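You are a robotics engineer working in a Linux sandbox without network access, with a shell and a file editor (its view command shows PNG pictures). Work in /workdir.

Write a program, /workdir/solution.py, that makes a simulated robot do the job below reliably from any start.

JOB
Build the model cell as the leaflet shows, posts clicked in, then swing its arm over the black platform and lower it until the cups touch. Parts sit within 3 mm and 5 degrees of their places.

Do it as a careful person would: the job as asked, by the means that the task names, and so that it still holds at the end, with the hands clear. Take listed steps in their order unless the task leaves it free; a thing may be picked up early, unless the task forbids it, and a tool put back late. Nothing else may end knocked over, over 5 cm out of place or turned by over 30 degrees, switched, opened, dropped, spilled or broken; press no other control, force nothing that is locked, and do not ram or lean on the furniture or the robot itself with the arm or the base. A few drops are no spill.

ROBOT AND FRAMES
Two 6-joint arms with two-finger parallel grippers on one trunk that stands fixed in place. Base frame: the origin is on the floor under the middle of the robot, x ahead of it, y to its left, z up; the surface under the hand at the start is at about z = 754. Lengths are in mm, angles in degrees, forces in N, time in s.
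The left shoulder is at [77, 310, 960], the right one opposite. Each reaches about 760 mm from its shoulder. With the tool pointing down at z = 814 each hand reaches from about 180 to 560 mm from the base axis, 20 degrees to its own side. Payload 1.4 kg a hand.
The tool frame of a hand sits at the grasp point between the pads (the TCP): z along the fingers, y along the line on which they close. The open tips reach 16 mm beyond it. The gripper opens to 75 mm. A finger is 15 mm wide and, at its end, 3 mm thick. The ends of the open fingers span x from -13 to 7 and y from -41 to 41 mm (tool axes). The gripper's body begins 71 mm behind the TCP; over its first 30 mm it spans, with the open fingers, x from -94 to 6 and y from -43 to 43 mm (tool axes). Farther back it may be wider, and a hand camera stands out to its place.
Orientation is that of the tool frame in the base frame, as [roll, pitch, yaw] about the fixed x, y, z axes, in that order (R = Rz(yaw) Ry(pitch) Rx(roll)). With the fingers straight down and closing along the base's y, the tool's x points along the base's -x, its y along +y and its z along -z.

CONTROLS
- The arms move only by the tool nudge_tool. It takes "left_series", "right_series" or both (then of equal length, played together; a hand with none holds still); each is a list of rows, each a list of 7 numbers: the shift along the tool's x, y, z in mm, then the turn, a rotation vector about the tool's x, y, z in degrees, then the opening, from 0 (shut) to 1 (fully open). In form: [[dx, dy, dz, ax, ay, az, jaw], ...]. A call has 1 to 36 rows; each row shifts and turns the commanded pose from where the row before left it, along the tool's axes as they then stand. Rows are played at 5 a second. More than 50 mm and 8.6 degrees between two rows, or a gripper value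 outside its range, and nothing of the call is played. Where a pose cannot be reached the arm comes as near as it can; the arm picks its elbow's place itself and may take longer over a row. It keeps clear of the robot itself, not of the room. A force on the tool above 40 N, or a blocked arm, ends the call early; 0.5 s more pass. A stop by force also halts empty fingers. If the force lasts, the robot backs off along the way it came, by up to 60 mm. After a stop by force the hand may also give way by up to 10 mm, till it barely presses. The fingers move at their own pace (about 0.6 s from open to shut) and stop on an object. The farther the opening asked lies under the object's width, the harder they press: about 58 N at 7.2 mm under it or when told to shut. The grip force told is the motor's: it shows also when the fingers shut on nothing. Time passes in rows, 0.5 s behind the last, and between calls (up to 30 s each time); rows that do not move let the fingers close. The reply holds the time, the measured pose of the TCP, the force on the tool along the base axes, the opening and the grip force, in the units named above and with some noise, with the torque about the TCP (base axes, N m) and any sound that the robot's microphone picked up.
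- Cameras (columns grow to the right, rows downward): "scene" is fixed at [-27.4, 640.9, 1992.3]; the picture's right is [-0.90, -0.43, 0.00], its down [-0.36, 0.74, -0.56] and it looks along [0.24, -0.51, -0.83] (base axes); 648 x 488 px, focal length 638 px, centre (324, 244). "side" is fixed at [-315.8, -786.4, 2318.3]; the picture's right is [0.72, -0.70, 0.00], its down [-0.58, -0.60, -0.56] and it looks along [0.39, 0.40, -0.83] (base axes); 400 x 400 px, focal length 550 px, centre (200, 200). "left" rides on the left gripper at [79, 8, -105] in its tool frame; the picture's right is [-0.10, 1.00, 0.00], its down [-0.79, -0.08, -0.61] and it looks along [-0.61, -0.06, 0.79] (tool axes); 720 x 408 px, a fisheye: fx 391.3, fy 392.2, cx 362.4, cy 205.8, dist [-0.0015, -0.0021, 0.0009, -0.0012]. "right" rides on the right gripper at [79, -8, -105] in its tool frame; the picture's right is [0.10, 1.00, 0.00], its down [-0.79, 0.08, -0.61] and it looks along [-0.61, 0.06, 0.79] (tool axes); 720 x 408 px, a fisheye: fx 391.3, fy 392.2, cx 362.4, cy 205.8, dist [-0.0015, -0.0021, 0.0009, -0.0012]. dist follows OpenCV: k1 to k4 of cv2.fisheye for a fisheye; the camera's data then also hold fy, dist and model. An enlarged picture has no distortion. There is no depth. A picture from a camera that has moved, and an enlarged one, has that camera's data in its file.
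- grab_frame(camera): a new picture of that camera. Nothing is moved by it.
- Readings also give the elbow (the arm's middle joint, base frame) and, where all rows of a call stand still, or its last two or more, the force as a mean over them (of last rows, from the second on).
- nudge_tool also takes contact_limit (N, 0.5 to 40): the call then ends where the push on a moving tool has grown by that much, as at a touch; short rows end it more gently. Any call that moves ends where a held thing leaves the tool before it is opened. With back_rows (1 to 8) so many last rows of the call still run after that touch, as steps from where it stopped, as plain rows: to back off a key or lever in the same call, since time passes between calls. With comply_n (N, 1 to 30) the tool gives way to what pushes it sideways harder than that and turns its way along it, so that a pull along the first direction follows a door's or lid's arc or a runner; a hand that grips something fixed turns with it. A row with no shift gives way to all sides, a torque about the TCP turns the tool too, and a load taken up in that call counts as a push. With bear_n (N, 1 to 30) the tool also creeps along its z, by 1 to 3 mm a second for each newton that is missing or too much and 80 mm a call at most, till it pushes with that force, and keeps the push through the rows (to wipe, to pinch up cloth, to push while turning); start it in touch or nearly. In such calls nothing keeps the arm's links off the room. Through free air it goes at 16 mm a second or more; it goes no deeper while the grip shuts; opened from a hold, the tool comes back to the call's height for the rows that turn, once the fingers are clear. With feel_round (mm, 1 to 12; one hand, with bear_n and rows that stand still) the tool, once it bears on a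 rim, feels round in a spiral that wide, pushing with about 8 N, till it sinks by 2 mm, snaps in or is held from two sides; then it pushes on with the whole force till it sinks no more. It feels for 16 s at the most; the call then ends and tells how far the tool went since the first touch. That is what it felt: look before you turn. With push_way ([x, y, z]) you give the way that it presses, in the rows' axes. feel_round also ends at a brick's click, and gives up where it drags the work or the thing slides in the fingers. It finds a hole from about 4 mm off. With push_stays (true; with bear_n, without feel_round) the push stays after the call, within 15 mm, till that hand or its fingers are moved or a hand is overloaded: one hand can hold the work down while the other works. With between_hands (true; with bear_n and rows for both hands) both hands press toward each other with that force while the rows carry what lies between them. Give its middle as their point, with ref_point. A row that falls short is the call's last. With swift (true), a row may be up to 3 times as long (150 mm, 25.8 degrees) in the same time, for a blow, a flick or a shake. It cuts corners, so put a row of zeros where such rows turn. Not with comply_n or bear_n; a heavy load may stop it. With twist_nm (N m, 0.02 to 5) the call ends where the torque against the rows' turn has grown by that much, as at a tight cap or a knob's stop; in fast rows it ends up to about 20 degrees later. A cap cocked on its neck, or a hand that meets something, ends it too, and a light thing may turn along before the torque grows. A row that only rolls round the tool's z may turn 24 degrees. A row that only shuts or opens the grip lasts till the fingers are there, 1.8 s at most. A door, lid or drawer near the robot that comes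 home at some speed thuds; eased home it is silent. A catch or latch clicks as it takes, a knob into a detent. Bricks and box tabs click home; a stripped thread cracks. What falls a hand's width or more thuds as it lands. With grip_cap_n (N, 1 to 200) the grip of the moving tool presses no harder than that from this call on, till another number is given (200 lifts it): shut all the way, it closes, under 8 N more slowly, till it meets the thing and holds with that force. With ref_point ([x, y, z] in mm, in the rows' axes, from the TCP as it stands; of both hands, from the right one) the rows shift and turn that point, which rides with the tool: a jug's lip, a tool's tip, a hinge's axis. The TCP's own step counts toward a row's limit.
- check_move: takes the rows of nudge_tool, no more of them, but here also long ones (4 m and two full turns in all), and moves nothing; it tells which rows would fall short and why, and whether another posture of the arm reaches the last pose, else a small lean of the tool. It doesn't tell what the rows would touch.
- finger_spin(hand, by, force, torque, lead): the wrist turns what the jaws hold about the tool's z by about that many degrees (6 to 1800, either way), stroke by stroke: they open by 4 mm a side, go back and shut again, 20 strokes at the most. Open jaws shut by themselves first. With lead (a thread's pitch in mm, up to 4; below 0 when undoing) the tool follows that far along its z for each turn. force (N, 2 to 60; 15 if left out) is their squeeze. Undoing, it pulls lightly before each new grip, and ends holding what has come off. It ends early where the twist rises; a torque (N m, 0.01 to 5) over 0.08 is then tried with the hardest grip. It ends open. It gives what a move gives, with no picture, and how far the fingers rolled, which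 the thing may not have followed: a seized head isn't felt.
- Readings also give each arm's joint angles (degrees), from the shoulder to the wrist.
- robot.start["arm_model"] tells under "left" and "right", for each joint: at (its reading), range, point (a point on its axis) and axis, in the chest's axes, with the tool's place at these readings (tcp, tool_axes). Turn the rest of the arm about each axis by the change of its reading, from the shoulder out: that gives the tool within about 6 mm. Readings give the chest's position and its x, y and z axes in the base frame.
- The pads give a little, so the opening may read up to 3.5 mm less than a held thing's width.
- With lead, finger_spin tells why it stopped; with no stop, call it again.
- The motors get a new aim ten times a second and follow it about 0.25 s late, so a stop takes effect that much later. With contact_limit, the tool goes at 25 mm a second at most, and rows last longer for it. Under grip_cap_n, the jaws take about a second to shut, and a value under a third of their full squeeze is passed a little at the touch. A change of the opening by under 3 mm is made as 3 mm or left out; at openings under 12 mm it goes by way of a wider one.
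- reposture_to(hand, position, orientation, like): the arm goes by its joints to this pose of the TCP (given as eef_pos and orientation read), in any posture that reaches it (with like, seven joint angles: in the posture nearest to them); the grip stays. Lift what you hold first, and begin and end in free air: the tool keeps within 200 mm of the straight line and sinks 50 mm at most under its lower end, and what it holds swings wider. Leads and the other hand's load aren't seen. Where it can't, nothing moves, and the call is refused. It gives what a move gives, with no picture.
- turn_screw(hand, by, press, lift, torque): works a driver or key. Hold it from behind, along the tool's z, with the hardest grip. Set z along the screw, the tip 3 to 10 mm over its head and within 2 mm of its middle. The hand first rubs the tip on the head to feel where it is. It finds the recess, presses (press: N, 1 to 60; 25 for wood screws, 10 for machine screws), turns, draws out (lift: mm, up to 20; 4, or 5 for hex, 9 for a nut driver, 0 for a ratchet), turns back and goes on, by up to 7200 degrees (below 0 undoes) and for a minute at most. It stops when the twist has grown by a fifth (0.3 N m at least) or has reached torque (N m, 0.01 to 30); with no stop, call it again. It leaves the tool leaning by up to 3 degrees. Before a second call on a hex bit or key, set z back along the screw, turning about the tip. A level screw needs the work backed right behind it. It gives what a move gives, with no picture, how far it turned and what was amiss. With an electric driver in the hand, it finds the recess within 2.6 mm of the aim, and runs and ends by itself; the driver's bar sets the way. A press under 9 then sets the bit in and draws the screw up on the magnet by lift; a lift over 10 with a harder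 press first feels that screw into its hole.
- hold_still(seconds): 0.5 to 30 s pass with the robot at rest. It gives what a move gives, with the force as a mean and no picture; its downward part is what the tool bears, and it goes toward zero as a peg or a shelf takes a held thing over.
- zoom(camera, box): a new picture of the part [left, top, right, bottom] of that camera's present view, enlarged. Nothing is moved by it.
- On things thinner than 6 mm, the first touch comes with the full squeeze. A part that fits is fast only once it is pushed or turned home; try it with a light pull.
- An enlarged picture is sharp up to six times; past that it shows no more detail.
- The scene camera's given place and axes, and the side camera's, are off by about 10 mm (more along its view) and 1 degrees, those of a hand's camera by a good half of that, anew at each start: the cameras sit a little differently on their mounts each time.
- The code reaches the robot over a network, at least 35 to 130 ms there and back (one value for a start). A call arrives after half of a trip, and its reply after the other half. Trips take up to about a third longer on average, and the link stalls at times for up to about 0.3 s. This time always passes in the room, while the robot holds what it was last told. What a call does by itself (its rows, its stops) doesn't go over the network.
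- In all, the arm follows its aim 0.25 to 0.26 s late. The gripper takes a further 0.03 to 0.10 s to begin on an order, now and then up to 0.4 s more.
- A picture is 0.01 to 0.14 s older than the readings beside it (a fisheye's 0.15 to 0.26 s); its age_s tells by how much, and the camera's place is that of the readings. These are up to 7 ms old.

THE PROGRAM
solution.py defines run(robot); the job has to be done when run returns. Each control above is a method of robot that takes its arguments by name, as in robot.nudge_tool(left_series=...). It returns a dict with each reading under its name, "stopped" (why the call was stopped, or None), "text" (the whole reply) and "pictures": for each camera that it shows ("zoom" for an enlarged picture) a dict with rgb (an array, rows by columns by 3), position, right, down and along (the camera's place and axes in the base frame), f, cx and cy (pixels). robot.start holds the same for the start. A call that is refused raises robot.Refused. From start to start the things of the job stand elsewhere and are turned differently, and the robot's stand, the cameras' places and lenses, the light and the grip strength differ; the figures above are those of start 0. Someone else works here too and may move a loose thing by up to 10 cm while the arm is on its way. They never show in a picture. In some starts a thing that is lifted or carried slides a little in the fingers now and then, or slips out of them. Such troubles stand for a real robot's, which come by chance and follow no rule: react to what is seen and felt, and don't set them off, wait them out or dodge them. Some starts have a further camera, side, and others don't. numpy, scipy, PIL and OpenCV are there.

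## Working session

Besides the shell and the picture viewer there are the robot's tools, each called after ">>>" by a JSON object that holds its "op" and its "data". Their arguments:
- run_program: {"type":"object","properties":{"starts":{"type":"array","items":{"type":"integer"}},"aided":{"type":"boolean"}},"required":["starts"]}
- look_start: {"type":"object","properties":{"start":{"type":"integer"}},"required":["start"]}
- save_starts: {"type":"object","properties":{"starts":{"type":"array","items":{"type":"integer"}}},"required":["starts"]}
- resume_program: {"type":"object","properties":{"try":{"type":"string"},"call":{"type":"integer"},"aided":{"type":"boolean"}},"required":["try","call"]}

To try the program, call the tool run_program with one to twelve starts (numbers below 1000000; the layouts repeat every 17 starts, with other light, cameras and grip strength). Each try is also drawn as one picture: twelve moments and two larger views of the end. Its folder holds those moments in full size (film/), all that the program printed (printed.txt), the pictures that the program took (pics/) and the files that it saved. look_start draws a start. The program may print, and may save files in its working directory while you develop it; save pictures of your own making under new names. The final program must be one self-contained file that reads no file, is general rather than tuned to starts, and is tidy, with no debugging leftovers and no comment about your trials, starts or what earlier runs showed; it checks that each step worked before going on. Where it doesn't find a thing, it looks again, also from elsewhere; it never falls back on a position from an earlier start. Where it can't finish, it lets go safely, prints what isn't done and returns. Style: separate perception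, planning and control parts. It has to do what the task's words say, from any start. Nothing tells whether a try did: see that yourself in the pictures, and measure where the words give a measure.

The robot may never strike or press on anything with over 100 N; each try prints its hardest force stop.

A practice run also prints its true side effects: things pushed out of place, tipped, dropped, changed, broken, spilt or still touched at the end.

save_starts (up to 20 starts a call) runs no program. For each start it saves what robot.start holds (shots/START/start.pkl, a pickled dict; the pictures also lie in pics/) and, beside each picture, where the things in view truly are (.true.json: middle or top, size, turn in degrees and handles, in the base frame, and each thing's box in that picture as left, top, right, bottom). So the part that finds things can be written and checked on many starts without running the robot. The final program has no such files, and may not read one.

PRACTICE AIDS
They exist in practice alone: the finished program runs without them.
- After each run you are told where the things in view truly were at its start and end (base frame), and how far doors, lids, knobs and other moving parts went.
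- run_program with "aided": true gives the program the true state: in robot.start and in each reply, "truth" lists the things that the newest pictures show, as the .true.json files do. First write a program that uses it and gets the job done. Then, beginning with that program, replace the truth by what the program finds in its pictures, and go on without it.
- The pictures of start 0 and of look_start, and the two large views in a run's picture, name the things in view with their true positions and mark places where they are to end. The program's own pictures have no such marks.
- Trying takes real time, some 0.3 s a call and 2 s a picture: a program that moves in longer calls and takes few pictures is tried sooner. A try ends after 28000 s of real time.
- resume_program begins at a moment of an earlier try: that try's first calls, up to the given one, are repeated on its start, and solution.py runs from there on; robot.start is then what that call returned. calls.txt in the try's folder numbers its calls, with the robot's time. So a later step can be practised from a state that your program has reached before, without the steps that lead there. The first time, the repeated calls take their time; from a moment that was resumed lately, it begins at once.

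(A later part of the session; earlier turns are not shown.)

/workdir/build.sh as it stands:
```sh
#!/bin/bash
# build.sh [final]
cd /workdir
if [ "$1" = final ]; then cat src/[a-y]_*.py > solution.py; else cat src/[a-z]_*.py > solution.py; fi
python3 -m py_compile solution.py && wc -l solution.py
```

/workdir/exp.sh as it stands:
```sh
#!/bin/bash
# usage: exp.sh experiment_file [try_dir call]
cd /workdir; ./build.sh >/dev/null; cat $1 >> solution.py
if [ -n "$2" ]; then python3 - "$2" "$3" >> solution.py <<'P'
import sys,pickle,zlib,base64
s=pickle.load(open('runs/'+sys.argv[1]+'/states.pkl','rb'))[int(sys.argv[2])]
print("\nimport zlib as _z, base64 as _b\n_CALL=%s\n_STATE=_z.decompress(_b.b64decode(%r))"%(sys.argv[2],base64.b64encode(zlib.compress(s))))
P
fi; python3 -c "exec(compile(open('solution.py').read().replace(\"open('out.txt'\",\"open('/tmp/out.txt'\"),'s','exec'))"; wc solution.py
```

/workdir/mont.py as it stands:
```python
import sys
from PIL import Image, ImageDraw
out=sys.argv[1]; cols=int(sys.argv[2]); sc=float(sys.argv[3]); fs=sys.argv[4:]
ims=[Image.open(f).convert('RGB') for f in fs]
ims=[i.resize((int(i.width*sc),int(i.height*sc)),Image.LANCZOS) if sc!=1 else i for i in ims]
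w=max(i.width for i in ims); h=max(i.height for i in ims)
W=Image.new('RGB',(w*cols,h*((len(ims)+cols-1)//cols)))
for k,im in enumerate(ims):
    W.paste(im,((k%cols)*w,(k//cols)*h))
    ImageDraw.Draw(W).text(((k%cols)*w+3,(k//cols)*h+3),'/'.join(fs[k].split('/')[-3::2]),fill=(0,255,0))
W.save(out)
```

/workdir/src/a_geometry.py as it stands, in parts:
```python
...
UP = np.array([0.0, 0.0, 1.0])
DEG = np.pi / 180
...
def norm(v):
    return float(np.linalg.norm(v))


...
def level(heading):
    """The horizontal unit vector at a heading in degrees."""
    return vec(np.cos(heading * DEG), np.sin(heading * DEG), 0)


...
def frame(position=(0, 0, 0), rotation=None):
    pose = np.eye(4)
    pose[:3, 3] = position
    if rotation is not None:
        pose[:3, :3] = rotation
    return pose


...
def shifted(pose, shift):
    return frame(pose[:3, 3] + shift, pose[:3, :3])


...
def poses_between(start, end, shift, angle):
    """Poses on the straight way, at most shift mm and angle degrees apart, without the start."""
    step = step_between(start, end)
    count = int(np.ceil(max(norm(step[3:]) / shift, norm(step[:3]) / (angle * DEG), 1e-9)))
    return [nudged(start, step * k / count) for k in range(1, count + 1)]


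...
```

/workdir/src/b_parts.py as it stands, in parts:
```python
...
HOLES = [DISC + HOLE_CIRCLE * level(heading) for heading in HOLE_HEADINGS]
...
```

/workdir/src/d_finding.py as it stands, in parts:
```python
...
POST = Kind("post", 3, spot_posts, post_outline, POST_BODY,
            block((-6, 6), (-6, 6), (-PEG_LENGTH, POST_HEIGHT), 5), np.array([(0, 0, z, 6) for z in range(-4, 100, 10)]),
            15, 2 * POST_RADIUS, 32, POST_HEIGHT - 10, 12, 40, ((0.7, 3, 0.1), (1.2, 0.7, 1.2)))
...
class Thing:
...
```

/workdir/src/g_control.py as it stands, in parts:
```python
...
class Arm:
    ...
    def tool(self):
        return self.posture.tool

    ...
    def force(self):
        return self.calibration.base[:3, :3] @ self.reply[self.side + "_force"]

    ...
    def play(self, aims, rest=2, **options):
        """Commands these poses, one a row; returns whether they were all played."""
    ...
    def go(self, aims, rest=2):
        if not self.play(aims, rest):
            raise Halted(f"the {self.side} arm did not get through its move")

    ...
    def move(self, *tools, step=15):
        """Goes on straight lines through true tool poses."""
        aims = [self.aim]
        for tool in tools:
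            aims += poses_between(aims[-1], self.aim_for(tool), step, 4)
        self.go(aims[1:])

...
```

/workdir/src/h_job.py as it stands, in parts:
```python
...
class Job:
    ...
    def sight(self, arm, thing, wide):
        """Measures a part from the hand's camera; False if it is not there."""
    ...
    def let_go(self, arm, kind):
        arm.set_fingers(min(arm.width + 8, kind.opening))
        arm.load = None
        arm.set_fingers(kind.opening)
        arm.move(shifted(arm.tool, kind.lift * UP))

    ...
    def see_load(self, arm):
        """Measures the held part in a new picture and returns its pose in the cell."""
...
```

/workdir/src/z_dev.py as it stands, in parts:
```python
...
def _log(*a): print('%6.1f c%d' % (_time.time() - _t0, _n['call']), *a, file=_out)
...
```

```bash
cd /workdir && awk '/plan post/{f=1} f' runs/012_start1/out.txt | grep -v " plate " | cut -c1-150
```

```text
  75.7 c20  plan post [ 44. 244.   0.] (211, 'left', 10, 0, -30) t4.7
  75.7 c20   route 2 clear 81..62 q [17. 44. 51. 79. 95. 18.] t0.0
  96.1 c21    play l 15  p[ 29.2 241.5 192.7] h-0 l10 err [-2.4 -2.4  1.7] r0.5 F [ 4. -0.  2.] w 32.6
  97.2 c22   measure post [ 44.9 246.8   0.3] h-0.0 tilt [ 0. -0.] x [ 0.  0. -0.] [0.9 2.8 0.3] sh 1.00 n 145
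  97.2 c22  stock [('ch', -96.0, 324.0), ('ch', 120.0, 220.0), ('ch', 132.0, 368.0), ('po', 45.0, 247.0), ('po', 44.0, 344.0), ('po', 48.0, 300.0), ('
  99.1 c23    play l 4  p[ 35.9 244.4 155.5] h0 l10 err [ 0.1 -2.3  2.1] r0.6 F [-0. -0.  0.] w 32.6
 100.0 c24   measure post [ 44.8 246.9   0.3] h-0.0 tilt [ 0. -0.] x [-0.  0. -0.] [-0.1  0.1  0. ] sh 1.00 n 145
 102.5 c25    play l 6  p[ 39.1 245.5 114.3] h0 l10 err [-0.3 -1.3  2.7] r0.5 F [-0. -0.  0.] w 32.6
 104.4 c26    play l 3  p[ 39.5 247.1 110.5] h0 l10 err [-0.2 -1.1  1.7] r0.4 F [-0. -1.  0.] w 32.6
 106.2 c27    play l 0  p[ 39.6 247.7 108.9] h-0 l10 err [-0.2 -0.5  0.1] r0.4 F [ 2. -1.  1.] w 10.9
 109.9 c28    play l 5  p[ 38.3 248.3 144.5] h-0 l10 err [-1.3  0.7 -4.3] r0.5 F [-1.  1. -2.] w 10.9
 110.1 c28   route 3 clear 26..20 q [36. 22. 97. 54. 93.  7.] t0.2
 114.7 c29    play l 9  p[-102.9  168.   136.2] h-30 l10 err [ 0.8  2.  -2.4] r0.3 F [ 1. -1. -1.] w 10.9
 116.0 c30   measure post [-97.9 166.6  27.3] h-29.8 tilt [ 0.2 -0.3] x [ 0.2  0.  -0. ] [ 0.6  0.8 -0.1] sh 0.78 n 113
 119.4 c31    play l 4  p[-99.7 155.3 123.8] h-30 l10 err [-0.9  1.1  0.1] r0.2 F [ 0. -1. -1.] w 10.9
 120.4 c32   measure post [-94.4 153.1  15.3] h-29.9 tilt [-0.1  0.1] x [ 0.1 -0.   0. ] [ 0.6  0.7 -0. ] sh 0.57 n 83
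 120.4 c32 OFFSET (0, 0)
 121.7 c33   measure post [-94.4 153.1  15.2] h-29.9 tilt [-0.1  0.1] x [ 0.1 -0.   0. ] [ 0.6  0.7 -0.1] sh 0.59 n 85
 124.5 c34    play l 2  p[-98.3 152.3 120.6] h-30 l10 err [-1.7  1.7 -0.5] r0.1 F [-0.  1. -0.] w 10.9
 127.2 c35    play l 3  p[-95.6 150.1 121.3] h-30 l10 err [-0.7  1.  -0.4] r0.2 F [-1.  0. -0.] w 10.9
 130.1 c36    play l 3  p[-95.9 149.6 121.3] h-30 l10 err [ 0.  -0.1 -0.3] r0.3 F [-0.  1. -0.] w 10.9
 133.1 c37    play l 3  p[-97.3 151.  119.4] h-30 l10 err [-0.7  0.2 -1.9] r0.3 F [1. 0. 0.] w 10.9
 135.6 c38    play l 3  p[-97.  150.7 120.6] h-30 l10 err [-1.1  0.1 -2.4] r0.2 F [-0.  0. -0.] w 10.9
 136.7 c39   measure post [-92.  148.1  12.1] h-29.9 tilt [-0.   0.1] x [ 0.  -0.2  0. ] [0.8 0.6 0.1] sh 0.48 n 70
 139.5 c40    play l 2  p[-96.7 150.9 121.9] h-30 l10 err [-1.1 -0.  -1.6] r0.2 F [ 0.  1. -0.] w 10.9
 140.6 c41   measure post [-91.9 148.1  13.4] h-29.9 tilt [0.  0.1] x [ 0.  -0.2  0. ] [0.8 0.6 0.1] sh 0.47 n 68
 143.5 c42    play l 3  p[-96.2 151.3 121.9] h-30 l10 err [-0.8 -0.1 -0.6] r0.1 F [ 0.  0. -0.] w 10.9
 144.6 c43   measure post [-91.8 148.1  13.4] h-30.0 tilt [0.1 0.1] x [ 0.  -0.2  0. ] [0.8 0.6 0.1] sh 0.48 n 69
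 148.5 c44    play l 6  p[-95.2 150.5 118.4] h-30 l10 err [ 0.2 -0.9  4.8] r0.4 F [-1.  0.  2.] w 10.9
 149.6 c45   measure post [-90.3 146.9   9.8] h-30.0 tilt [-0.2  0.2] x [ 0.  -0.2  0. ] [0.8 0.6 0. ] sh 0.46 n 67
 149.6 c45 RESULT before [ 0.09 -0.65 13.42] after [ 2.06 -0.9   9.82]
 153.9 c47    play l 4  p[-96.9 152.3 120.8] h-30 l9 err [-1.4  0.9 -4.6] r0.5 F [-0.  0. -1.] w 10.9
 153.9 c47 OFFSET (0.8, 0)
 155.2 c48   measure post [-93.7 150.   12.4] h-30.0 tilt [ 0.5 -0.3] x [ 0. -0. -0.] [0.6 0.7 0.1] sh 0.50 n 73
 158.0 c49    play l 3  p[-95.4 151.2 123.1] h-30 l10 err [-1.4  0.8 -1.5] r0.2 F [-0.  1. -0.] w 10.9
 161.0 c50    play l 3  p[-94.7 150.8 122.8] h-30 l10 err [-1.   0.4  0.3] r0.1 F [ 0. -1.  0.] w 10.9
 164.0 c51    play l 3  p[-94.2 150.7 122.1] h-30 l10 err [-0.1 -0.   1.4] r0.1 F [-0. -0.  0.] w 10.9
 166.7 c52    play l 3  p[-95.3 150.9 120.2] h-30 l10 err [-0.3 -0.3  0.6] r0.2 F [ 1.  0. -0.] w 10.9
 167.8 c53   measure post [-90.3 148.   11.6] h-30.1 tilt [-0.   0.1] x [-0.  -0.1  0. ] [0.8 0.6 0. ] sh 0.50 n 72
 170.9 c54    play l 3  p[-95.3 150.9 120.1] h-30 l10 err [ 0.1 -0.4 -0.3] r0.1 F [ 1. -0. -0.] w 10.9
 171.9 c55   measure post [-90.4 148.1  11.7] h-30.1 tilt [-0.   0.1] x [ 0.  -0.1  0. ] [0.8 0.6 0. ] sh 0.50 n 73
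 174.8 c56    play l 2  p[-95.4 151.5 120. ] h-30 l10 err [ 0.4  0.1 -1.2] r0.1 F [-0.  0.  1.] w 10.9
 177.7 c57    play l 3  p[-96.3 151.8 120.2] h-30 l10 err [-0.5  1.1 -2. ] r0.2 F [ 0. -1. -0.] w 10.9
 180.5 c58    play l 3  p[-94.9 150.6 122.2] h-30 l10 err [-0.   0.8 -0.9] r0.1 F [-0.  1.  0.] w 10.9
 183.4 c59    play l 3  p[-94.7 150.5 122.1] h-30 l10 err [0.7 0.4 0.2] r0.1 F [-0. -1.  1.] w 10.9
 184.4 c60   measure post [-89.7 147.4  13.5] h-30.0 tilt [-0.1  0.1] x [ 0.  -0.1  0. ] [ 0.8  0.6 -0. ] sh 0.48 n 70
 187.7 c61    play l 6  p[-94.5 150.  118.3] h-30 l10 err [ 0.8 -0.1  5.3] r0.3 F [ 1. -1.  4.] w 10.9
 188.7 c62   measure post [-89.3 147.1   9.9] h-30.0 tilt [-0.2  0.2] x [ 0.  -0.1  0. ] [ 0.8  0.6 -0. ] sh 0.50 n 72
 188.8 c62 RESULT before [ 2.27 -0.2  13.48] after [ 2.85 -0.28  9.86]
 192.5 c64    play l 4  p[-95.8 151.3 121.2] h-30 l10 err [-0.4  1.2 -3.6] r0.3 F [-1. -0.  0.] w 10.9
 192.5 c64 OFFSET (-0.8, 0)
 193.4 c65   measure post [-91.6 148.8  12.8] h-29.9 tilt [ 0.3 -0.1] x [ 0.  -0.2 -0. ] [0.8 0.6 0.1] sh 0.50 n 72
 195.9 c66    play l 3  p[-96.1 151.4 122.5] h-30 l10 err [ 0.5  0.7 -1.9] r0.1 F [ 1. -0. -0.] w 10.9
 198.3 c67    play l 3  p[-97.8 152.4 119.9] h-30 l10 err [-0.4  1.7 -2.9] r0.4 F [ 1. -1.  0.] w 10.9
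 200.6 c68    play l 3  p[-97.6 151.8 120.9] h-30 l10 err [-1.2  2.1 -3. ] r0.3 F [ 0. -0. -0.] w 10.9
 202.6 c69    play l 2  p[-96.6 151.4 122. ] h-30 l10 err [-0.9  2.  -2. ] r0.1 F [ 0.  1. -0.] w 10.9
 203.6 c70   measure post [-91.9 148.9  13.3] h-29.9 tilt [ 0.2 -0. ] x [-0.  -0.1 -0. ] [0.7 0.6 0.1] sh 0.50 n 72
 206.3 c71    play l 6  p[-94.5 150.  118.3] h-30 l10 err [1.1 0.6 3.2] r0.3 F [0. 0. 2.] w 10.9
 207.2 c72   measure post [-89.3 147.    9.8] h-30.0 tilt [-0.2  0.2] x [ 0.  -0.1  0. ] [ 0.8  0.5 -0. ] sh 0.48 n 70
 207.2 c72 RESULT before [-0.38  0.   13.28] after [ 2.84 -0.38  9.81]
 210.1 c74    play l 4  p[-95.4 151.3 123.4] h-30 l10 err [ 0.3  1.9 -3.6] r0.3 F [ 1. -0. -0.] w 10.9
 210.1 c74 OFFSET (0, 0.8)
 211.0 c75   measure post [-91.4 148.6  14.7] h-30.0 tilt [ 0.4 -0.1] x [-0.  -0.1 -0. ] [0.7 0.5 0.1] sh 0.50 n 73
 213.3 c76    play l 3  p[-96.  151.2 122.3] h-30 l10 err [ 0.3  0.7 -2.3] r0.4 F [ 2. -1. -0.] w 10.9
 215.7 c77    play l 3  p[-96.4 151.7 121.2] h-30 l10 err [-0.3  0.5 -2.1] r0.5 F [ 1. -1.  0.] w 10.9
 217.7 c78    play l 2  p[-95.6 151.9 120.9] h-30 l10 err [-0.1  0.4 -2.4] r0.3 F [ 1. -1.  1.] w 10.9
 218.6 c79   measure post [-91.8 149.2  12.6] h-30.0 tilt [ 0.3 -0.1] x [ 0.  -0.1 -0. ] [0.7 0.6 0.1] sh 0.48 n 70
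 220.9 c80    play l 2  p[-95.3 152.2 120.9] h-30 l10 err [ 0.2  0.4 -2.2] r0.3 F [ 2. -0.  1.] w 10.9
 221.8 c81   measure post [-91.5 149.4  12.6] h-30.0 tilt [ 0.3 -0.1] x [-0.  -0.1 -0. ] [0.7 0.5 0.1] sh 0.51 n 74
 224.3 c82    play l 6  p[-95.9 152.3 115. ] h-30 l10 err [-0.5  0.5  0.9] r0.2 F [-1. -1.  1.] w 10.9
 225.3 c83   measure post [-91.8 149.5   6.7] h-30.1 tilt [0.2 0.1] x [ 0. -0. -0.] [0.6 0.6 0.1] sh 0.49 n 71
 225.3 c83 RESULT before [-0.23  0.67 12.61] after [-0.53  0.53  6.68]
 229.0 c85    play l 4  p[-96.1 152.7 123.2] h-30 l10 err [-0.6  0.9 -2.9] r0.4 F [-0.  0. -1.] w 10.9
 229.0 c85 OFFSET (0, -0.8)
 229.8 c86   measure post [-92.6 150.1  14.8] h-30.1 tilt [ 0.4 -0. ] x [ 0.  -0.1 -0. ] [0.7 0.6 0.1] sh 0.51 n 74
 232.1 c87    play l 3  p[-96.1 151.9 123. ] h-30 l10 err [-0.4  2.  -0.7] r0.3 F [-0.  1. -0.] w 10.9
 234.3 c88    play l 3  p[-95.6 151.2 122. ] h-30 l10 err [0.1 2.3 0.3] r0.3 F [-1.  1. -0.] w 10.9
 236.4 c89    play l 3  p[-95.7 150.1 121.4] h-30 l10 err [0.6 1.5 0.6] r0.2 F [0. 1. 0.] w 10.9
 238.0 c90    play l 3  p[-96.5 150.8 120.1] h-30 l10 err [ 0.3  1.4 -0.3] r0.3 F [ 1. -0. -0.] w 10.9
 238.8 c91   measure post [-91.6 148.6  11.6] h-29.9 tilt [0.2 0.1] x [ 0.  -0.1  0. ] [0.8 0.6 0. ] sh 0.48 n 69
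 241.1 c92    play l 3  p[-96.5 150.7 120.1] h-30 l10 err [ 0.8  1.7 -1.2] r0.3 F [ 0. -0. -0.] w 10.9
 242.9 c93    play l 3  p[-96.7 150.6 120.2] h-30 l10 err [ 1.1  2.3 -2. ] r0.3 F [ 1. -0.  0.] w 10.9
 244.4 c94    play l 3  p[-97.2 151.  120.4] h-30 l10 err [ 0.9  3.2 -2.7] r0.3 F [ 1.  1. -0.] w 10.9
 245.7 c95    play l 2  p[-97.5 149.6 120.8] h-30 l10 err [ 0.4  2.7 -2.7] r0.3 F [-0. -0. -1.] w 10.9
 246.8 c96   measure post [-93.  147.4  12.2] h-29.9 tilt [0.3 0. ] x [ 0.  -0.1 -0. ] [0.6 0.6 0.1] sh 0.43 n 63
 248.7 c97    play l 2  p[-97.5 149.6 120.8] h-30 l10 err [ 0.   2.  -2.9] r0.4 F [-0. -0. -0.] w 10.9
 250.9 c98    play l 2  p[-97.5 149.6 120.8] h-30 l10 err [-0.6  1.6 -3.2] r0.4 F [ 0.  1. -1.] w 10.9
 253.2 c99    play l 2  p[-97.3 149.7 121.4] h-30 l10 err [-0.9  1.2 -2.9] r0.4 F [-0.  0. -0.] w 10.9
 255.4 c100    play l 2  p[-97.2 149.8 121.4] h-30 l10 err [-1.2  0.9 -2.6] r0.4 F [-0. -0. -1.] w 10.9
 256.3 c101   measure post [-92.8 147.1  12.9] h-29.9 tilt [0.3 0.1] x [ 0.  -0.1  0. ] [0.7 0.6 0.1] sh 0.43 n 62
 260.1 c102    play l 6  p[-95.7 149.3 118.1] h-30 l10 err [0.2 0.4 3. ] r0.4 F [-1.  0.  3.] w 10.9
 261.1 c103   measure post [-90.9 145.6   9.8] h-29.9 tilt [-0.1  0.3] x [ 0.  -0.1  0. ] [0.7 0.6 0. ] sh 0.43 n 63
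 261.1 c103 RESULT before [-0.15 -2.04 12.94] after [ 2.16 -2.38  9.79]
 263.9 c105    play l 4  p[-96.5 149.9 123.3] h-30 l10 err [-0.4  1.1 -3.8] r0.6 F [-1.  0. -1.] w 10.9
 263.9 c105 OFFSET (1.6, 0)
 264.8 c106   measure post [-92.9 147.2  14.5] h-29.9 tilt [ 0.5 -0.1] x [ 0.1 -0.  -0. ] [0.6 0.7 0.1] sh 0.46 n 67
 267.4 c107    play l 3  p[-95.8 150.5 123.3] h-30 l10 err [-1.3  0.8 -1.6] r0.4 F [-1.  0.  0.] w 10.9
 269.7 c108    play l 3  p[-94.1 150.  121.9] h-30 l10 err [-0.9  0.1 -0.7] r0.2 F [-1.  0. -0.] w 10.9
 272.0 c109    play l 3  p[-94.1 150.9 121.2] h-30 l10 err [-0.4  0.4 -0.5] r0.3 F [ 0. -1.  0.] w 10.9
 274.0 c110    play l 2  p[-94.7 150.7 120.3] h-30 l10 err [-0.5  0.4 -1.2] r0.3 F [ 1. -0. -0.] w 10.9
 275.0 c111   measure post [-90.2 147.6  11.7] h-30.1 tilt [0.2 0.1] x [ 0.  -0.1  0. ] [0.8 0.6 0.1] sh 0.48 n 69
 278.0 c112    play l 6  p[-94.5 151.1 117.9] h-30 l10 err [-0.4  0.8  5.4] r0.2 F [ 1. -0.  4.] w 10.9
 278.9 c113   measure post [-90.2 147.6   9.5] h-30.1 tilt [0.1 0.2] x [ 0.  -0.1  0. ] [0.7 0.6 0. ] sh 0.47 n 68
 278.9 c113 RESULT before [ 1.76 -0.29 11.74] after [ 1.79 -0.27  9.51]
 282.0 c115    play l 4  p[-95.3 151.8 120.8] h-30 l10 err [-1.1  1.5 -3.7] r0.5 F [-0.  1. -1.] w 10.9
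 282.0 c115 OFFSET (0, 1.6)
 282.9 c116   measure post [-91.6 148.9  12.3] h-30.1 tilt [ 0.5 -0.1] x [ 0.  -0.1 -0. ] [0.6 0.6 0.1] sh 0.48 n 69
 284.6 c117    play l 3  p[-94.9 152.3 121. ] h-30 l10 err [-0.7  0.5 -3.5] r0.4 F [ 1. -0.  0.] w 10.9
 286.4 c118    play l 2  p[-94. 153. 121.] h-30 l10 err [ 0.2  0.7 -3.3] r0.4 F [ 1. -0. -1.] w 10.9
 288.4 c119    play l 2  p[-94.5 152.9 121.2] h-30 l10 err [ 0.6  0.8 -2.9] r0.4 F [ 2. -1.  0.] w 10.9
 289.4 c120   measure post [-90.6 150.4  12.7] h-30.1 tilt [ 0.4 -0.1] x [ 0. -0. -0.] [0.6 0.6 0. ] sh 0.54 n 78
 292.9 c121    play l 6  p[-94.8 153.4 117.8] h-30 l10 err [0.1 1.3 2.6] r0.3 F [ 1. -2.  3.] w 10.9
 293.8 c122   measure post [-90.8 150.    9.3] h-30.1 tilt [0.3 0.2] x [ 0.   0.1 -0. ] [0.4 0.6 0. ] sh 0.50 n 73
 293.8 c122 RESULT before [ 0.01  1.92 12.75] after [0.08 1.45 9.28]
 296.7 c124    play l 4  p[-95.9 153.5 122.2] h-30 l10 err [-0.8  1.5 -4.9] r0.6 F [-1.  0. -0.] w 10.9
 296.7 c124 end
```

```bash
cd /workdir && cat > e2.py <<'E'

def experiment(job):
    arm = job.arms[0]
    way = (-arm.tool[2, :3]).tolist()
    arm.play([], rest=5, bear_n=20, feel_round=5, push_way=way)
    _log(arm.reply['text'])
    arm.aim = arm.reading
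    job.see_load(arm)
    job.robot.zoom(camera=arm.side, box=[310, 10, 430, 130])
    arm.play([], rest=5)
    job.see_load(arm)
E
./exp.sh e2.py 012_start1 102
```

```text
 1565  8809 94566 solution.py
```

>>> {"op": "resume_program", "data": {"try": "012_start1", "call": 102, "aided": true}}

```text
start 1: the program ran to its end; ended at 170 s after 5 calls; force stops 0; side effects: cell post is still touched; picture: runs/013_start1/film.png
truly, at the start (base frame, mm): model platform middle [378.0, -370.0, 749.0], turned -37.0 degrees; model cheese middle [349.0, 251.0, 755.0], turned -124.0 degrees; model cheese middle [564.0, 147.0, 755.0], turned 50.0 degrees; model cheese middle [575.0, 295.0, 755.0], turned -65.0 degrees; magazine post middle [490.0, 268.0, 808.0], turned -90.0 degrees; magazine post middle [490.0, 220.0, 808.0], turned -90.0 degrees; magazine post middle [490.0, 172.0, 808.0], turned -90.0 degrees; model arm middle [458.0, -96.0, 907.0], turned to 35.0 degrees (shut -6.0, open 40.0); model arm turret middle [446.0, -65.0, 803.0], turned to 70.0 degrees (shut -25.0, open 85.0); model cell leaflet middle [649.0, -191.0, 873.0], turned -84.0 degrees
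truly, at the end (base frame, mm): model platform middle [378.0, -370.0, 749.0], turned -37.0 degrees; model cheese middle [349.0, 251.0, 755.0], turned -124.0 degrees; model cheese middle [564.0, 147.0, 755.0], turned 50.0 degrees; model cheese middle [575.0, 295.0, 755.0], turned -65.0 degrees; magazine post middle [490.0, 268.0, 808.0], turned -90.0 degrees; magazine post middle [490.0, 220.0, 808.0], turned -90.0 degrees; magazine post middle [352.0, 70.0, 818.0], turned -120.0 degrees; model arm turret middle [446.0, -65.0, 803.0], turned to 70.0 degrees (shut -25.0, open 85.0); model arm middle [458.0, -96.0, 907.0], turned to 35.0 degrees (shut -6.0, open 40.0); model cell leaflet middle [649.0, -191.0, 873.0], turned -84.0 degrees
truly, parts that move: model arm turns from -6 (shut) to 40 (open) degrees: 35 at the start, 35 to 35 on the way, 35 at the end; model arm turret turns from -25 (shut) to 85 (open) degrees: 70 at the start, 70 to 70 on the way, 70 at the end
```

```bash
cd /workdir && cut -c1-400 runs/013_start1/out.txt | grep -v "^right\|^chest"
```

```text
 185.4 c103    play l 0 {'bear_n': 20, 'feel_round': 5, 'push_way': [0.17834363146869142, 0.010454589149653106, 0.9839127251338259]} p[-100.4  148.2  117.3] h-30 l15 err [-4.3 -0.4  1.4] r4.8 F [ 1. -1. 10.] w 10.9 the left tool went since the first touch: [-4.3, -1.5, -0.6]
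 185.4 c103 time_s: 167.9
left_eef_pos: [347.7, 81.0, 869.8]
left_orientation: [176.9, 11.6, 151.0]
left_force: [1.5, -0.6, 9.9]
left_mean force: [-0.61, 0.49, 9.01]
left_moment: [0.13, -0.13, 0.0]
left_grip_width: 10.9
left_grip_force: 52.8
left_joint angles: [38.4, 22.9, 0.0, 101.6, 44.6, 94.9, 9.3]
left_elbow: [156.1, 224.1, 1203.1]
left joints allow a turn about the tool's z of: [130.0, -110.0]
the left tool went since the first touch: [-4.3, -1.5, -0.6]
 186.8 c104   plate sh 0.98 n 172 rot [ 0.01 -0.19  0.04] tcp [ 0.7 -0.   0.4]
 186.8 c104   measure post [-91.4 145.7  10.2] h-29.9 tilt [-2.  -0.5] x [1.5 2.6 0.1] [-4.4  3.4  0.2] sh 0.48 n 69
 190.4 c106    play l 0  p[-100.6  147.7  117.3] h-30 l15 err [-0.3 -0.4 -0.1] r0.1 F [ 0. -1.  7.] w 10.9
 191.3 c107   plate sh 0.98 n 168 rot [-0.02 -0.2   0.06] tcp [0.5 0.2 0.4]
 191.4 c107   measure post [-91.4 145.6  10.2] h-29.9 tilt [-2.1 -0.4] x [1.5 2.6 0.1] [-4.4  3.4  0.2] sh 0.48 n 69
 191.4 c107 end
```

```bash
cd /workdir && cat > e3.py <<'E'

def experiment(job):
    arm = job.arms[0]; hole = HOLES[1]
    rng = np.random.default_rng(1)
    def foot(tag):
        seen = job.see_load(arm); m = seen[:3, 3] - hole
        _log('RESULT', tag, m.round(2), 'r%.2f' % norm(m[:2]), 'tilt', (seen[:2, 2] / DEG).round(1), 'F', arm.force.round(1)); return m
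    def hop(shift, up):
        a = arm.aim
        arm.go([shifted(a, shift * s + up * h * UP) for s, h in ((0, .5), (.5, 1), (1, 1), (1, .75), (1, .5), (1, .3), (1, .15), (1, 0))], rest=1)
    arm.go([shifted(arm.aim, -2 * UP)])
    m = foot('start')
    for k in range(16):
        if m[2] < 8:
            d = 2.2 * level(rng.uniform(0, 360)); hop(d, 15); m = foot('out %s' % d[:2].round(1))
        elif norm(m[:2]) < 2.2:
            a = arm.aim
            arm.go([shifted(a, 4 * level(h)) for h in (0, 180, 90, 270, 0, 180, 90, 270)] + [a], rest=1)
            m = foot('wiggle')
            if m[2] > 8: hop(-m * (1, 1, 0), 10); m = foot('hop')
        else:
            hop(-m * (1, 1, 0), 10); m = foot('hop')
E
./exp.sh e3.py 012_start1 102
```

```text
 1576  8936 95265 solution.py
```

>>> {"op": "resume_program", "data": {"try": "012_start1", "call": 102, "aided": true}}

```text
start 1: the program ran to its end; ended at 194 s after 34 calls; force stops 0; side effects: cell post is still touched; picture: runs/014_start1/film.png
truly, at the start (base frame, mm): model platform middle [378.0, -370.0, 749.0], turned -37.0 degrees; model cheese middle [349.0, 251.0, 755.0], turned -124.0 degrees; model cheese middle [564.0, 147.0, 755.0], turned 50.0 degrees; model cheese middle [575.0, 295.0, 755.0], turned -65.0 degrees; magazine post middle [490.0, 268.0, 808.0], turned -90.0 degrees; magazine post middle [490.0, 220.0, 808.0], turned -90.0 degrees; magazine post middle [490.0, 172.0, 808.0], turned -90.0 degrees; model arm middle [458.0, -96.0, 907.0], turned to 35.0 degrees (shut -6.0, open 40.0); model arm turret middle [446.0, -65.0, 803.0], turned to 70.0 degrees (shut -25.0, open 85.0); model cell leaflet middle [649.0, -191.0, 873.0], turned -84.0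 degrees
truly, at the end (base frame, mm): model platform middle [378.0, -370.0, 749.0], turned -37.0 degrees; model cheese middle [349.0, 251.0, 755.0], turned -124.0 degrees; model cheese middle [564.0, 147.0, 755.0], turned 50.0 degrees; model cheese middle [575.0, 295.0, 755.0], turned -65.0 degrees; magazine post middle [490.0, 268.0, 808.0], turned -90.0 degrees; magazine post middle [490.0, 220.0, 808.0], turned -90.0 degrees; magazine post middle [355.0, 73.0, 817.0], turned -120.0 degrees; model arm turret middle [446.0, -65.0, 803.0], turned to 70.0 degrees (shut -25.0, open 85.0); model arm middle [458.0, -96.0, 907.0], turned to 35.0 degrees (shut -6.0, open 40.0); model cell leaflet middle [649.0, -191.0, 873.0], turned -84.0 degrees
truly, parts that move: model arm turns from -6 (shut) to 40 (open) degrees: 35 at the start, 35 to 35 on the way, 35 at the end; model arm turret turns from -25 (shut) to 85 (open) degrees: 70 at the start, 70 to 70 on the way, 70 at the end
```

```bash
cd /workdir && grep "RESULT\|Trace\|TROUBLE\|sound" runs/014_start1/out.txt | cut -c1-200
```

```text
   5.3 c104 RESULT start [ 0.71 -3.12  9.8 ] r3.20 tilt [-0.   0.3] F [ 0.6 -0.3  2.8]
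  10.6 c106 RESULT hop [-2.86  0.43  9.94] r2.89 tilt [ 0.6 -0.2] F [ 1.3 -1.6  8.4]
  15.4 c108 RESULT hop [ 3.66 -1.56  9.98] r3.98 tilt [-0.1  0.3] F [ 0.5 -0.7  2.7]
  20.2 c110 RESULT hop [-2.24  3.16  9.91] r3.88 tilt [ 0.4 -0. ] F [ 1.4 -2.9  5.9]
  23.7 c112 RESULT hop [ 2.8  -0.79  9.82] r2.91 tilt [-0.2  0.3] F [ 0.9 -0.5  3.8]
  27.8 c114 RESULT hop [-1.06  1.85  9.81] r2.13 tilt [ 0.4 -0.2] F [ 2.  -1.6  5.3]
  33.3 c116 RESULT wiggle [-0.46  0.52  6.69] r0.69 tilt [-0.1  0.2] F [-1.  -0.   0.7]
  38.3 c118 RESULT out [-2.2 -0.2] [-0.85  0.07  5.73] r0.85 tilt [-0.6  0.3] F [-0.   0.1  1.1]
  42.1 c120 RESULT out [ 2.1 -0.7] [ 0.25 -0.07  6.35] r0.26 tilt [-0.5  0.1] F [-0.1 -0.4  0.4]
  46.8 c122 RESULT out [1.4 1.7] [0.02 0.76 5.79] r0.76 tilt [-0.4  0.1] F [0.2 0.2 0.7]
  51.7 c124 RESULT out [ 2.1 -0.7] [ 3.18 -0.9   9.87] r3.30 tilt [-0.7  0.3] F [-0.5  0.4  2.5]
  56.2 c126 RESULT hop [-0.27  0.73  4.96] r0.78 tilt [-0.5  0.4] F [ 0.8 -0.2  0. ]
  60.2 c128 RESULT out [-0.8  2. ] [-0.74  0.93  5.54] r1.19 tilt [-0.6  0.6] F [ 0.8 -0.5  0.1]
  65.6 c130 RESULT out [-1.9  1. ] [-4.12  3.46  9.87] r5.38 tilt [-0.4  0.5] F [ 0.9 -0.1  3.8]
  70.4 c132 RESULT hop [ 2.15 -1.26  9.71] r2.49 tilt [-0.8  0.7] F [-0.1 -0.3  3.6]
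  75.4 c134 RESULT hop [-2.91  2.53  9.84] r3.85 tilt [-0.1  0.2] F [ 0.9 -0.9  5.2]
  80.0 c136 RESULT hop [ 2.29 -1.43  9.73] r2.70 tilt [-0.7  0.6] F [ 0.6 -0.7  3.5]
```

```bash
cd /workdir && cat > e4.py <<'E'

def experiment(job):
    arm = job.arms[0]; hole = HOLES[1]
    def foot(tag):
        seen = job.see_load(arm); m = seen[:3, 3] - hole
        _log('RESULT', tag, m.round(2), 'r%.2f' % norm(m[:2]), 'tilt', (seen[:2, 2] / DEG).round(1), 'F', arm.force.round(1)); return m
    def hop(shift, up):
        a = arm.aim
        arm.go([shifted(a, shift * s + up * h * UP) for s, h in ((0, .5), (.5, 1), (1, 1), (1, .75), (1, .5), (1, .3), (1, .15), (1, 0))], rest=1)
    arm.go([shifted(arm.aim, -2 * UP)])
    m = foot('start')
    for k in range(10):
        if m[2] < 8: break
        hop(-0.5 * m * (1, 1, 0), 10); m = foot('hop')
    a = arm.aim
    for down in (5, 10, 15, 20, 26, 32, 40, 48, 56, 64):
        arm.play(poses_between(arm.aim, shifted(a, -down * UP), 2.5, 4))
        m = foot('down %d' % down)
        if 'click' in arm.reply['text'] or arm.reply['stopped']: break
    job.robot.zoom(camera=arm.side, box=[310, 10, 430, 130])
    arm.move(arm.tool, step=8); foot('relaxed')
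    a = arm.aim
    for up in (5, 10):
        arm.play(poses_between(arm.aim, shifted(a, up * UP), 2.5, 4)); foot('up %d' % up)
    arm.move(arm.tool, step=8)
    job.let_go(arm, POST)
    thing = Thing(POST, frame(hole), built=True); job.bench.things.append(thing); job.sight(arm, thing, wide=False)
E
./exp.sh e4.py 012_start1 102
```

```text
 1581  8956 95531 solution.py
```

>>> {"op": "resume_program", "data": {"try": "012_start1", "call": 102, "aided": true}}

```text
start 1: the program ran to its end; ended at 189 s after 40 calls; force stops 0; side effects: none; picture: runs/015_start1/film.png
truly, at the start (base frame, mm): model platform middle [378.0, -370.0, 749.0], turned -37.0 degrees; model cheese middle [349.0, 251.0, 755.0], turned -124.0 degrees; model cheese middle [564.0, 147.0, 755.0], turned 50.0 degrees; model cheese middle [575.0, 295.0, 755.0], turned -65.0 degrees; magazine post middle [490.0, 268.0, 808.0], turned -90.0 degrees; magazine post middle [490.0, 220.0, 808.0], turned -90.0 degrees; magazine post middle [490.0, 172.0, 808.0], turned -90.0 degrees; model arm middle [458.0, -96.0, 907.0], turned to 35.0 degrees (shut -6.0, open 40.0); model arm turret middle [446.0, -65.0, 803.0], turned to 70.0 degrees (shut -25.0, open 85.0); model cell leaflet middle [649.0, -191.0, 873.0], turned -84.0 degrees
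truly, at the end (base frame, mm): model platform middle [378.0, -370.0, 749.0], turned -37.0 degrees; model cheese middle [349.0, 251.0, 755.0], turned -124.0 degrees; model cheese middle [564.0, 147.0, 755.0], turned 50.0 degrees; model cheese middle [575.0, 295.0, 755.0], turned -65.0 degrees; magazine post middle [490.0, 268.0, 808.0], turned -90.0 degrees; magazine post middle [490.0, 220.0, 808.0], turned -90.0 degrees; magazine post middle [353.0, 74.0, 809.0], turned -120.0 degrees; model arm turret middle [446.0, -65.0, 803.0], turned to 70.0 degrees (shut -25.0, open 85.0); model arm middle [458.0, -96.0, 907.0], turned to 35.0 degrees (shut -6.0, open 40.0); model cell leaflet middle [649.0, -191.0, 873.0], turned -84.0 degrees
truly, parts that move: model arm turns from -6 (shut) to 40 (open) degrees: 35 at the start, 35 to 35 on the way, 35 at the end; model arm turret turns from -25 (shut) to 85 (open) degrees: 70 at the start, 70 to 70 on the way, 70 at the end
```

```bash
cd /workdir && grep -v " plate \|measure" runs/015_start1/out.txt | cut -c8-200; tail -3 runs/015_start1/out.txt
```

```text
c103    play l 1  p[-95.7 149.3 118.1] h-30 l10 err [0.2 0.4 5. ] r0.4 F [ 0. -0.  3.] w 10.9
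c104 RESULT start [ 0.7  -3.14  9.79] r3.22 tilt [-0.1  0.3] F [ 0.5 -0.2  2.9]
c105    play l 8  p[-96.3 150.7 118.4] h-30 l10 err [0.1 0.3 5.2] r0.3 F [ 0. -1.  5.] w 10.9
c106 RESULT hop [-0.51 -1.67 10.  ] r1.75 tilt [0.1 0.2] F [ 0.3 -1.1  4.5]
c107    play l 8  p[-95.3 151.5 117.6] h-30 l10 err [0.9 0.3 4.4] r0.3 F [0. 0. 3.] w 10.9
c108 RESULT hop [ 0.78 -0.48  9.03] r0.92 tilt [-0.   0.1] F [0.4 0.5 3.1]
c109    play l 8  p[-95.7 152.9 114.4] h-30 l10 err [0.8 1.4 1.2] r0.3 F [ 1. -1.  0.] w 10.9
c110 RESULT hop [0.19 0.85 5.89] r0.87 tilt [0.1 0. ] F [ 1.  -1.2  0.2]
c111    play l 2  p[-96.  152.3 110.6] h-30 l10 err [0.5 0.9 2.4] r0.2 F [ 1. -1.  3.] w 10.9
c112 RESULT down 5 [0.28 0.43 2.35] r0.52 tilt [0.  0.2] F [ 1.2 -0.5  3.4]
c113    play l 2  p[-95.7 152.4 110.4] h-30 l10 err [0.7 0.9 7.3] r0.2 F [-0. -0.  5.] w 10.9
c114 RESULT down 10 [0.31 0.31 2.3 ] r0.44 tilt [0.1 0.2] F [-0.5 -0.   5. ]
c115    play l 2  p[-95.8 152.2 110.2] h-30 l10 err [ 0.6  0.8 12. ] r0.2 F [ 1. -1.  9.] w 10.9
c116 RESULT down 15 [0.46 0.06 2.13] r0.46 tilt [0.  0.3] F [ 0.7 -0.7  8.7]
c117    play l 2  p[-95.7 152.1 110.2] h-30 l10 err [ 0.7  0.7 16.9] r0.3 F [ 1. -1. 11.] w 10.9
c118 RESULT down 20 [ 0.46 -0.07  2.04] r0.47 tilt [0.  0.3] F [ 0.6 -0.6 11.1]
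c119    play l 3  p[-95.5 152.4 108.8] h-30 l11 err [ 0.9  1.  21.4] r0.9 F [-4.  1. 11.] w 10.9 heard: snap
c120 RESULT down 26 [0.09 0.14 1.16] r0.16 tilt [0.2 0.1] F [-4.2  1.4 10.9]
c121    play l 3  p[-96.4 151.2 108.6] h-30 l11 err [ 0.1 -0.1 27.2] r0.9 F [-2.  1. 16.] w 10.9
c122 RESULT down 32 [0.   0.08 1.03] r0.08 tilt [0.2 0. ] F [-2.2  0.9 15.9]
c123    play l 4  p[-96.2 151.6 108.5] h-30 l11 err [ 0.1  0.1 35. ] r1.0 F [-2.  1. 18.] w 10.9
c124 RESULT down 40 [0.08 0.04 0.99] r0.09 tilt [0.1 0.1] F [-1.5  1.1 18.4]
c125    play l 4  p[-96.3 151.3 108.2] h-30 l11 err [-0.  -0.2 42.7] r1.2 F [-3.  2. 23.] w 10.9
c126 RESULT down 48 [ 0.12 -0.03  0.85] r0.13 tilt [0.1 0.1] F [-3.   2.4 22.8]
c127    play l 4  p[-96.  151.5 108.1] h-30 l12 err [ 0.3 -0.  50.4] r1.4 F [-4.  3. 28.] w 10.9
c128 RESULT down 56 [-0.02  0.09  0.92] r0.09 tilt [ 0.3 -0.1] F [-4.2  3.3 27.7]
c129    play l 4  p[-96.6 151.7 104.5] h-30 l11 err [-0.3  0.2 54.9] r1.1 F [-5.  4. 29.] w 10.9
c130 RESULT down 64 [ 0.32 -0.32  0.4 ] r0.45 tilt [ 0.3 -0. ] F [-4.9  4.  28.6]
c132    play l 7  p[-96.2 151.3 109.9] h-31 l12 err [ 0.1 -0.   4.7] r0.6 F [-2.  2.  3.] w 10.9
c133 RESULT relaxed [0.1  0.13 1.03] r0.16 tilt [0. 0.] F [-2.   1.9  3.3]
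c134    play l 2  p[-96.2 151.7 109.1] h-31 l11 err [ 0.3  0.2 -0.1] r0.2 F [-2.  2.  0.] w 10.9
c135 RESULT up 5 [-0.03  0.14  1.01] r0.14 tilt [0.1 0. ] F [-1.7  1.7  0.5]
c136    play l 2  p[-96.3 151.7 109.3] h-31 l11 err [ 0.3  0.2 -4.9] r0.2 F [-1.  2. -3.] w 10.9
c137 RESULT up 10 [0.05 0.14 1.08] r0.15 tilt [0. 0.] F [-1.2  2.3 -3. ]
c138    play l 1  p[-96.4 151.6 109.1] h-31 l11 err [-0.4  0.4 -0.1] r0.0 F [-2.  2.  1.] w 10.9
c139    play l 0  p[-96.2 151.4 109.3] h-31 l11 err [-0.2  0.2  0.1] r0.0 F [-1.  1. -0.] w 18.9
c140    play l 0  p[-96.2 151.4 109.3] h-31 l11 err [-0.2  0.2  0.1] r0.0 F [-2.  0. -1.] w 32.0
c141    play l 3  p[-95.7 151.5 144.7] h-31 l11 err [ 0.4  0.1 -4.5] r0.2 F [ 0. -0. -1.] w 32.0
c142 end
  70.1 c142   plate sh 0.99 n 176 rot [ 0.02 -0.01 -0.01] tcp [-0.2  0.   0. ]
  70.2 c142   measure post [-91.3 148.8   0.1] h0.0 tilt [0. 0.] x [-0.  0.  0.] [0.3 0.1 0.1] sh 0.36 n 52
  70.2 c142 end
```

```bash
cd /workdir
python3 mont.py v/a.png 2 1.35 runs/012_start1/pics/003_right.png runs/012_start1/pics/005_right.png runs/012_start1/pics/008_right.png runs/012_start1/pics/010_right.png
```

```text
(no output)
```

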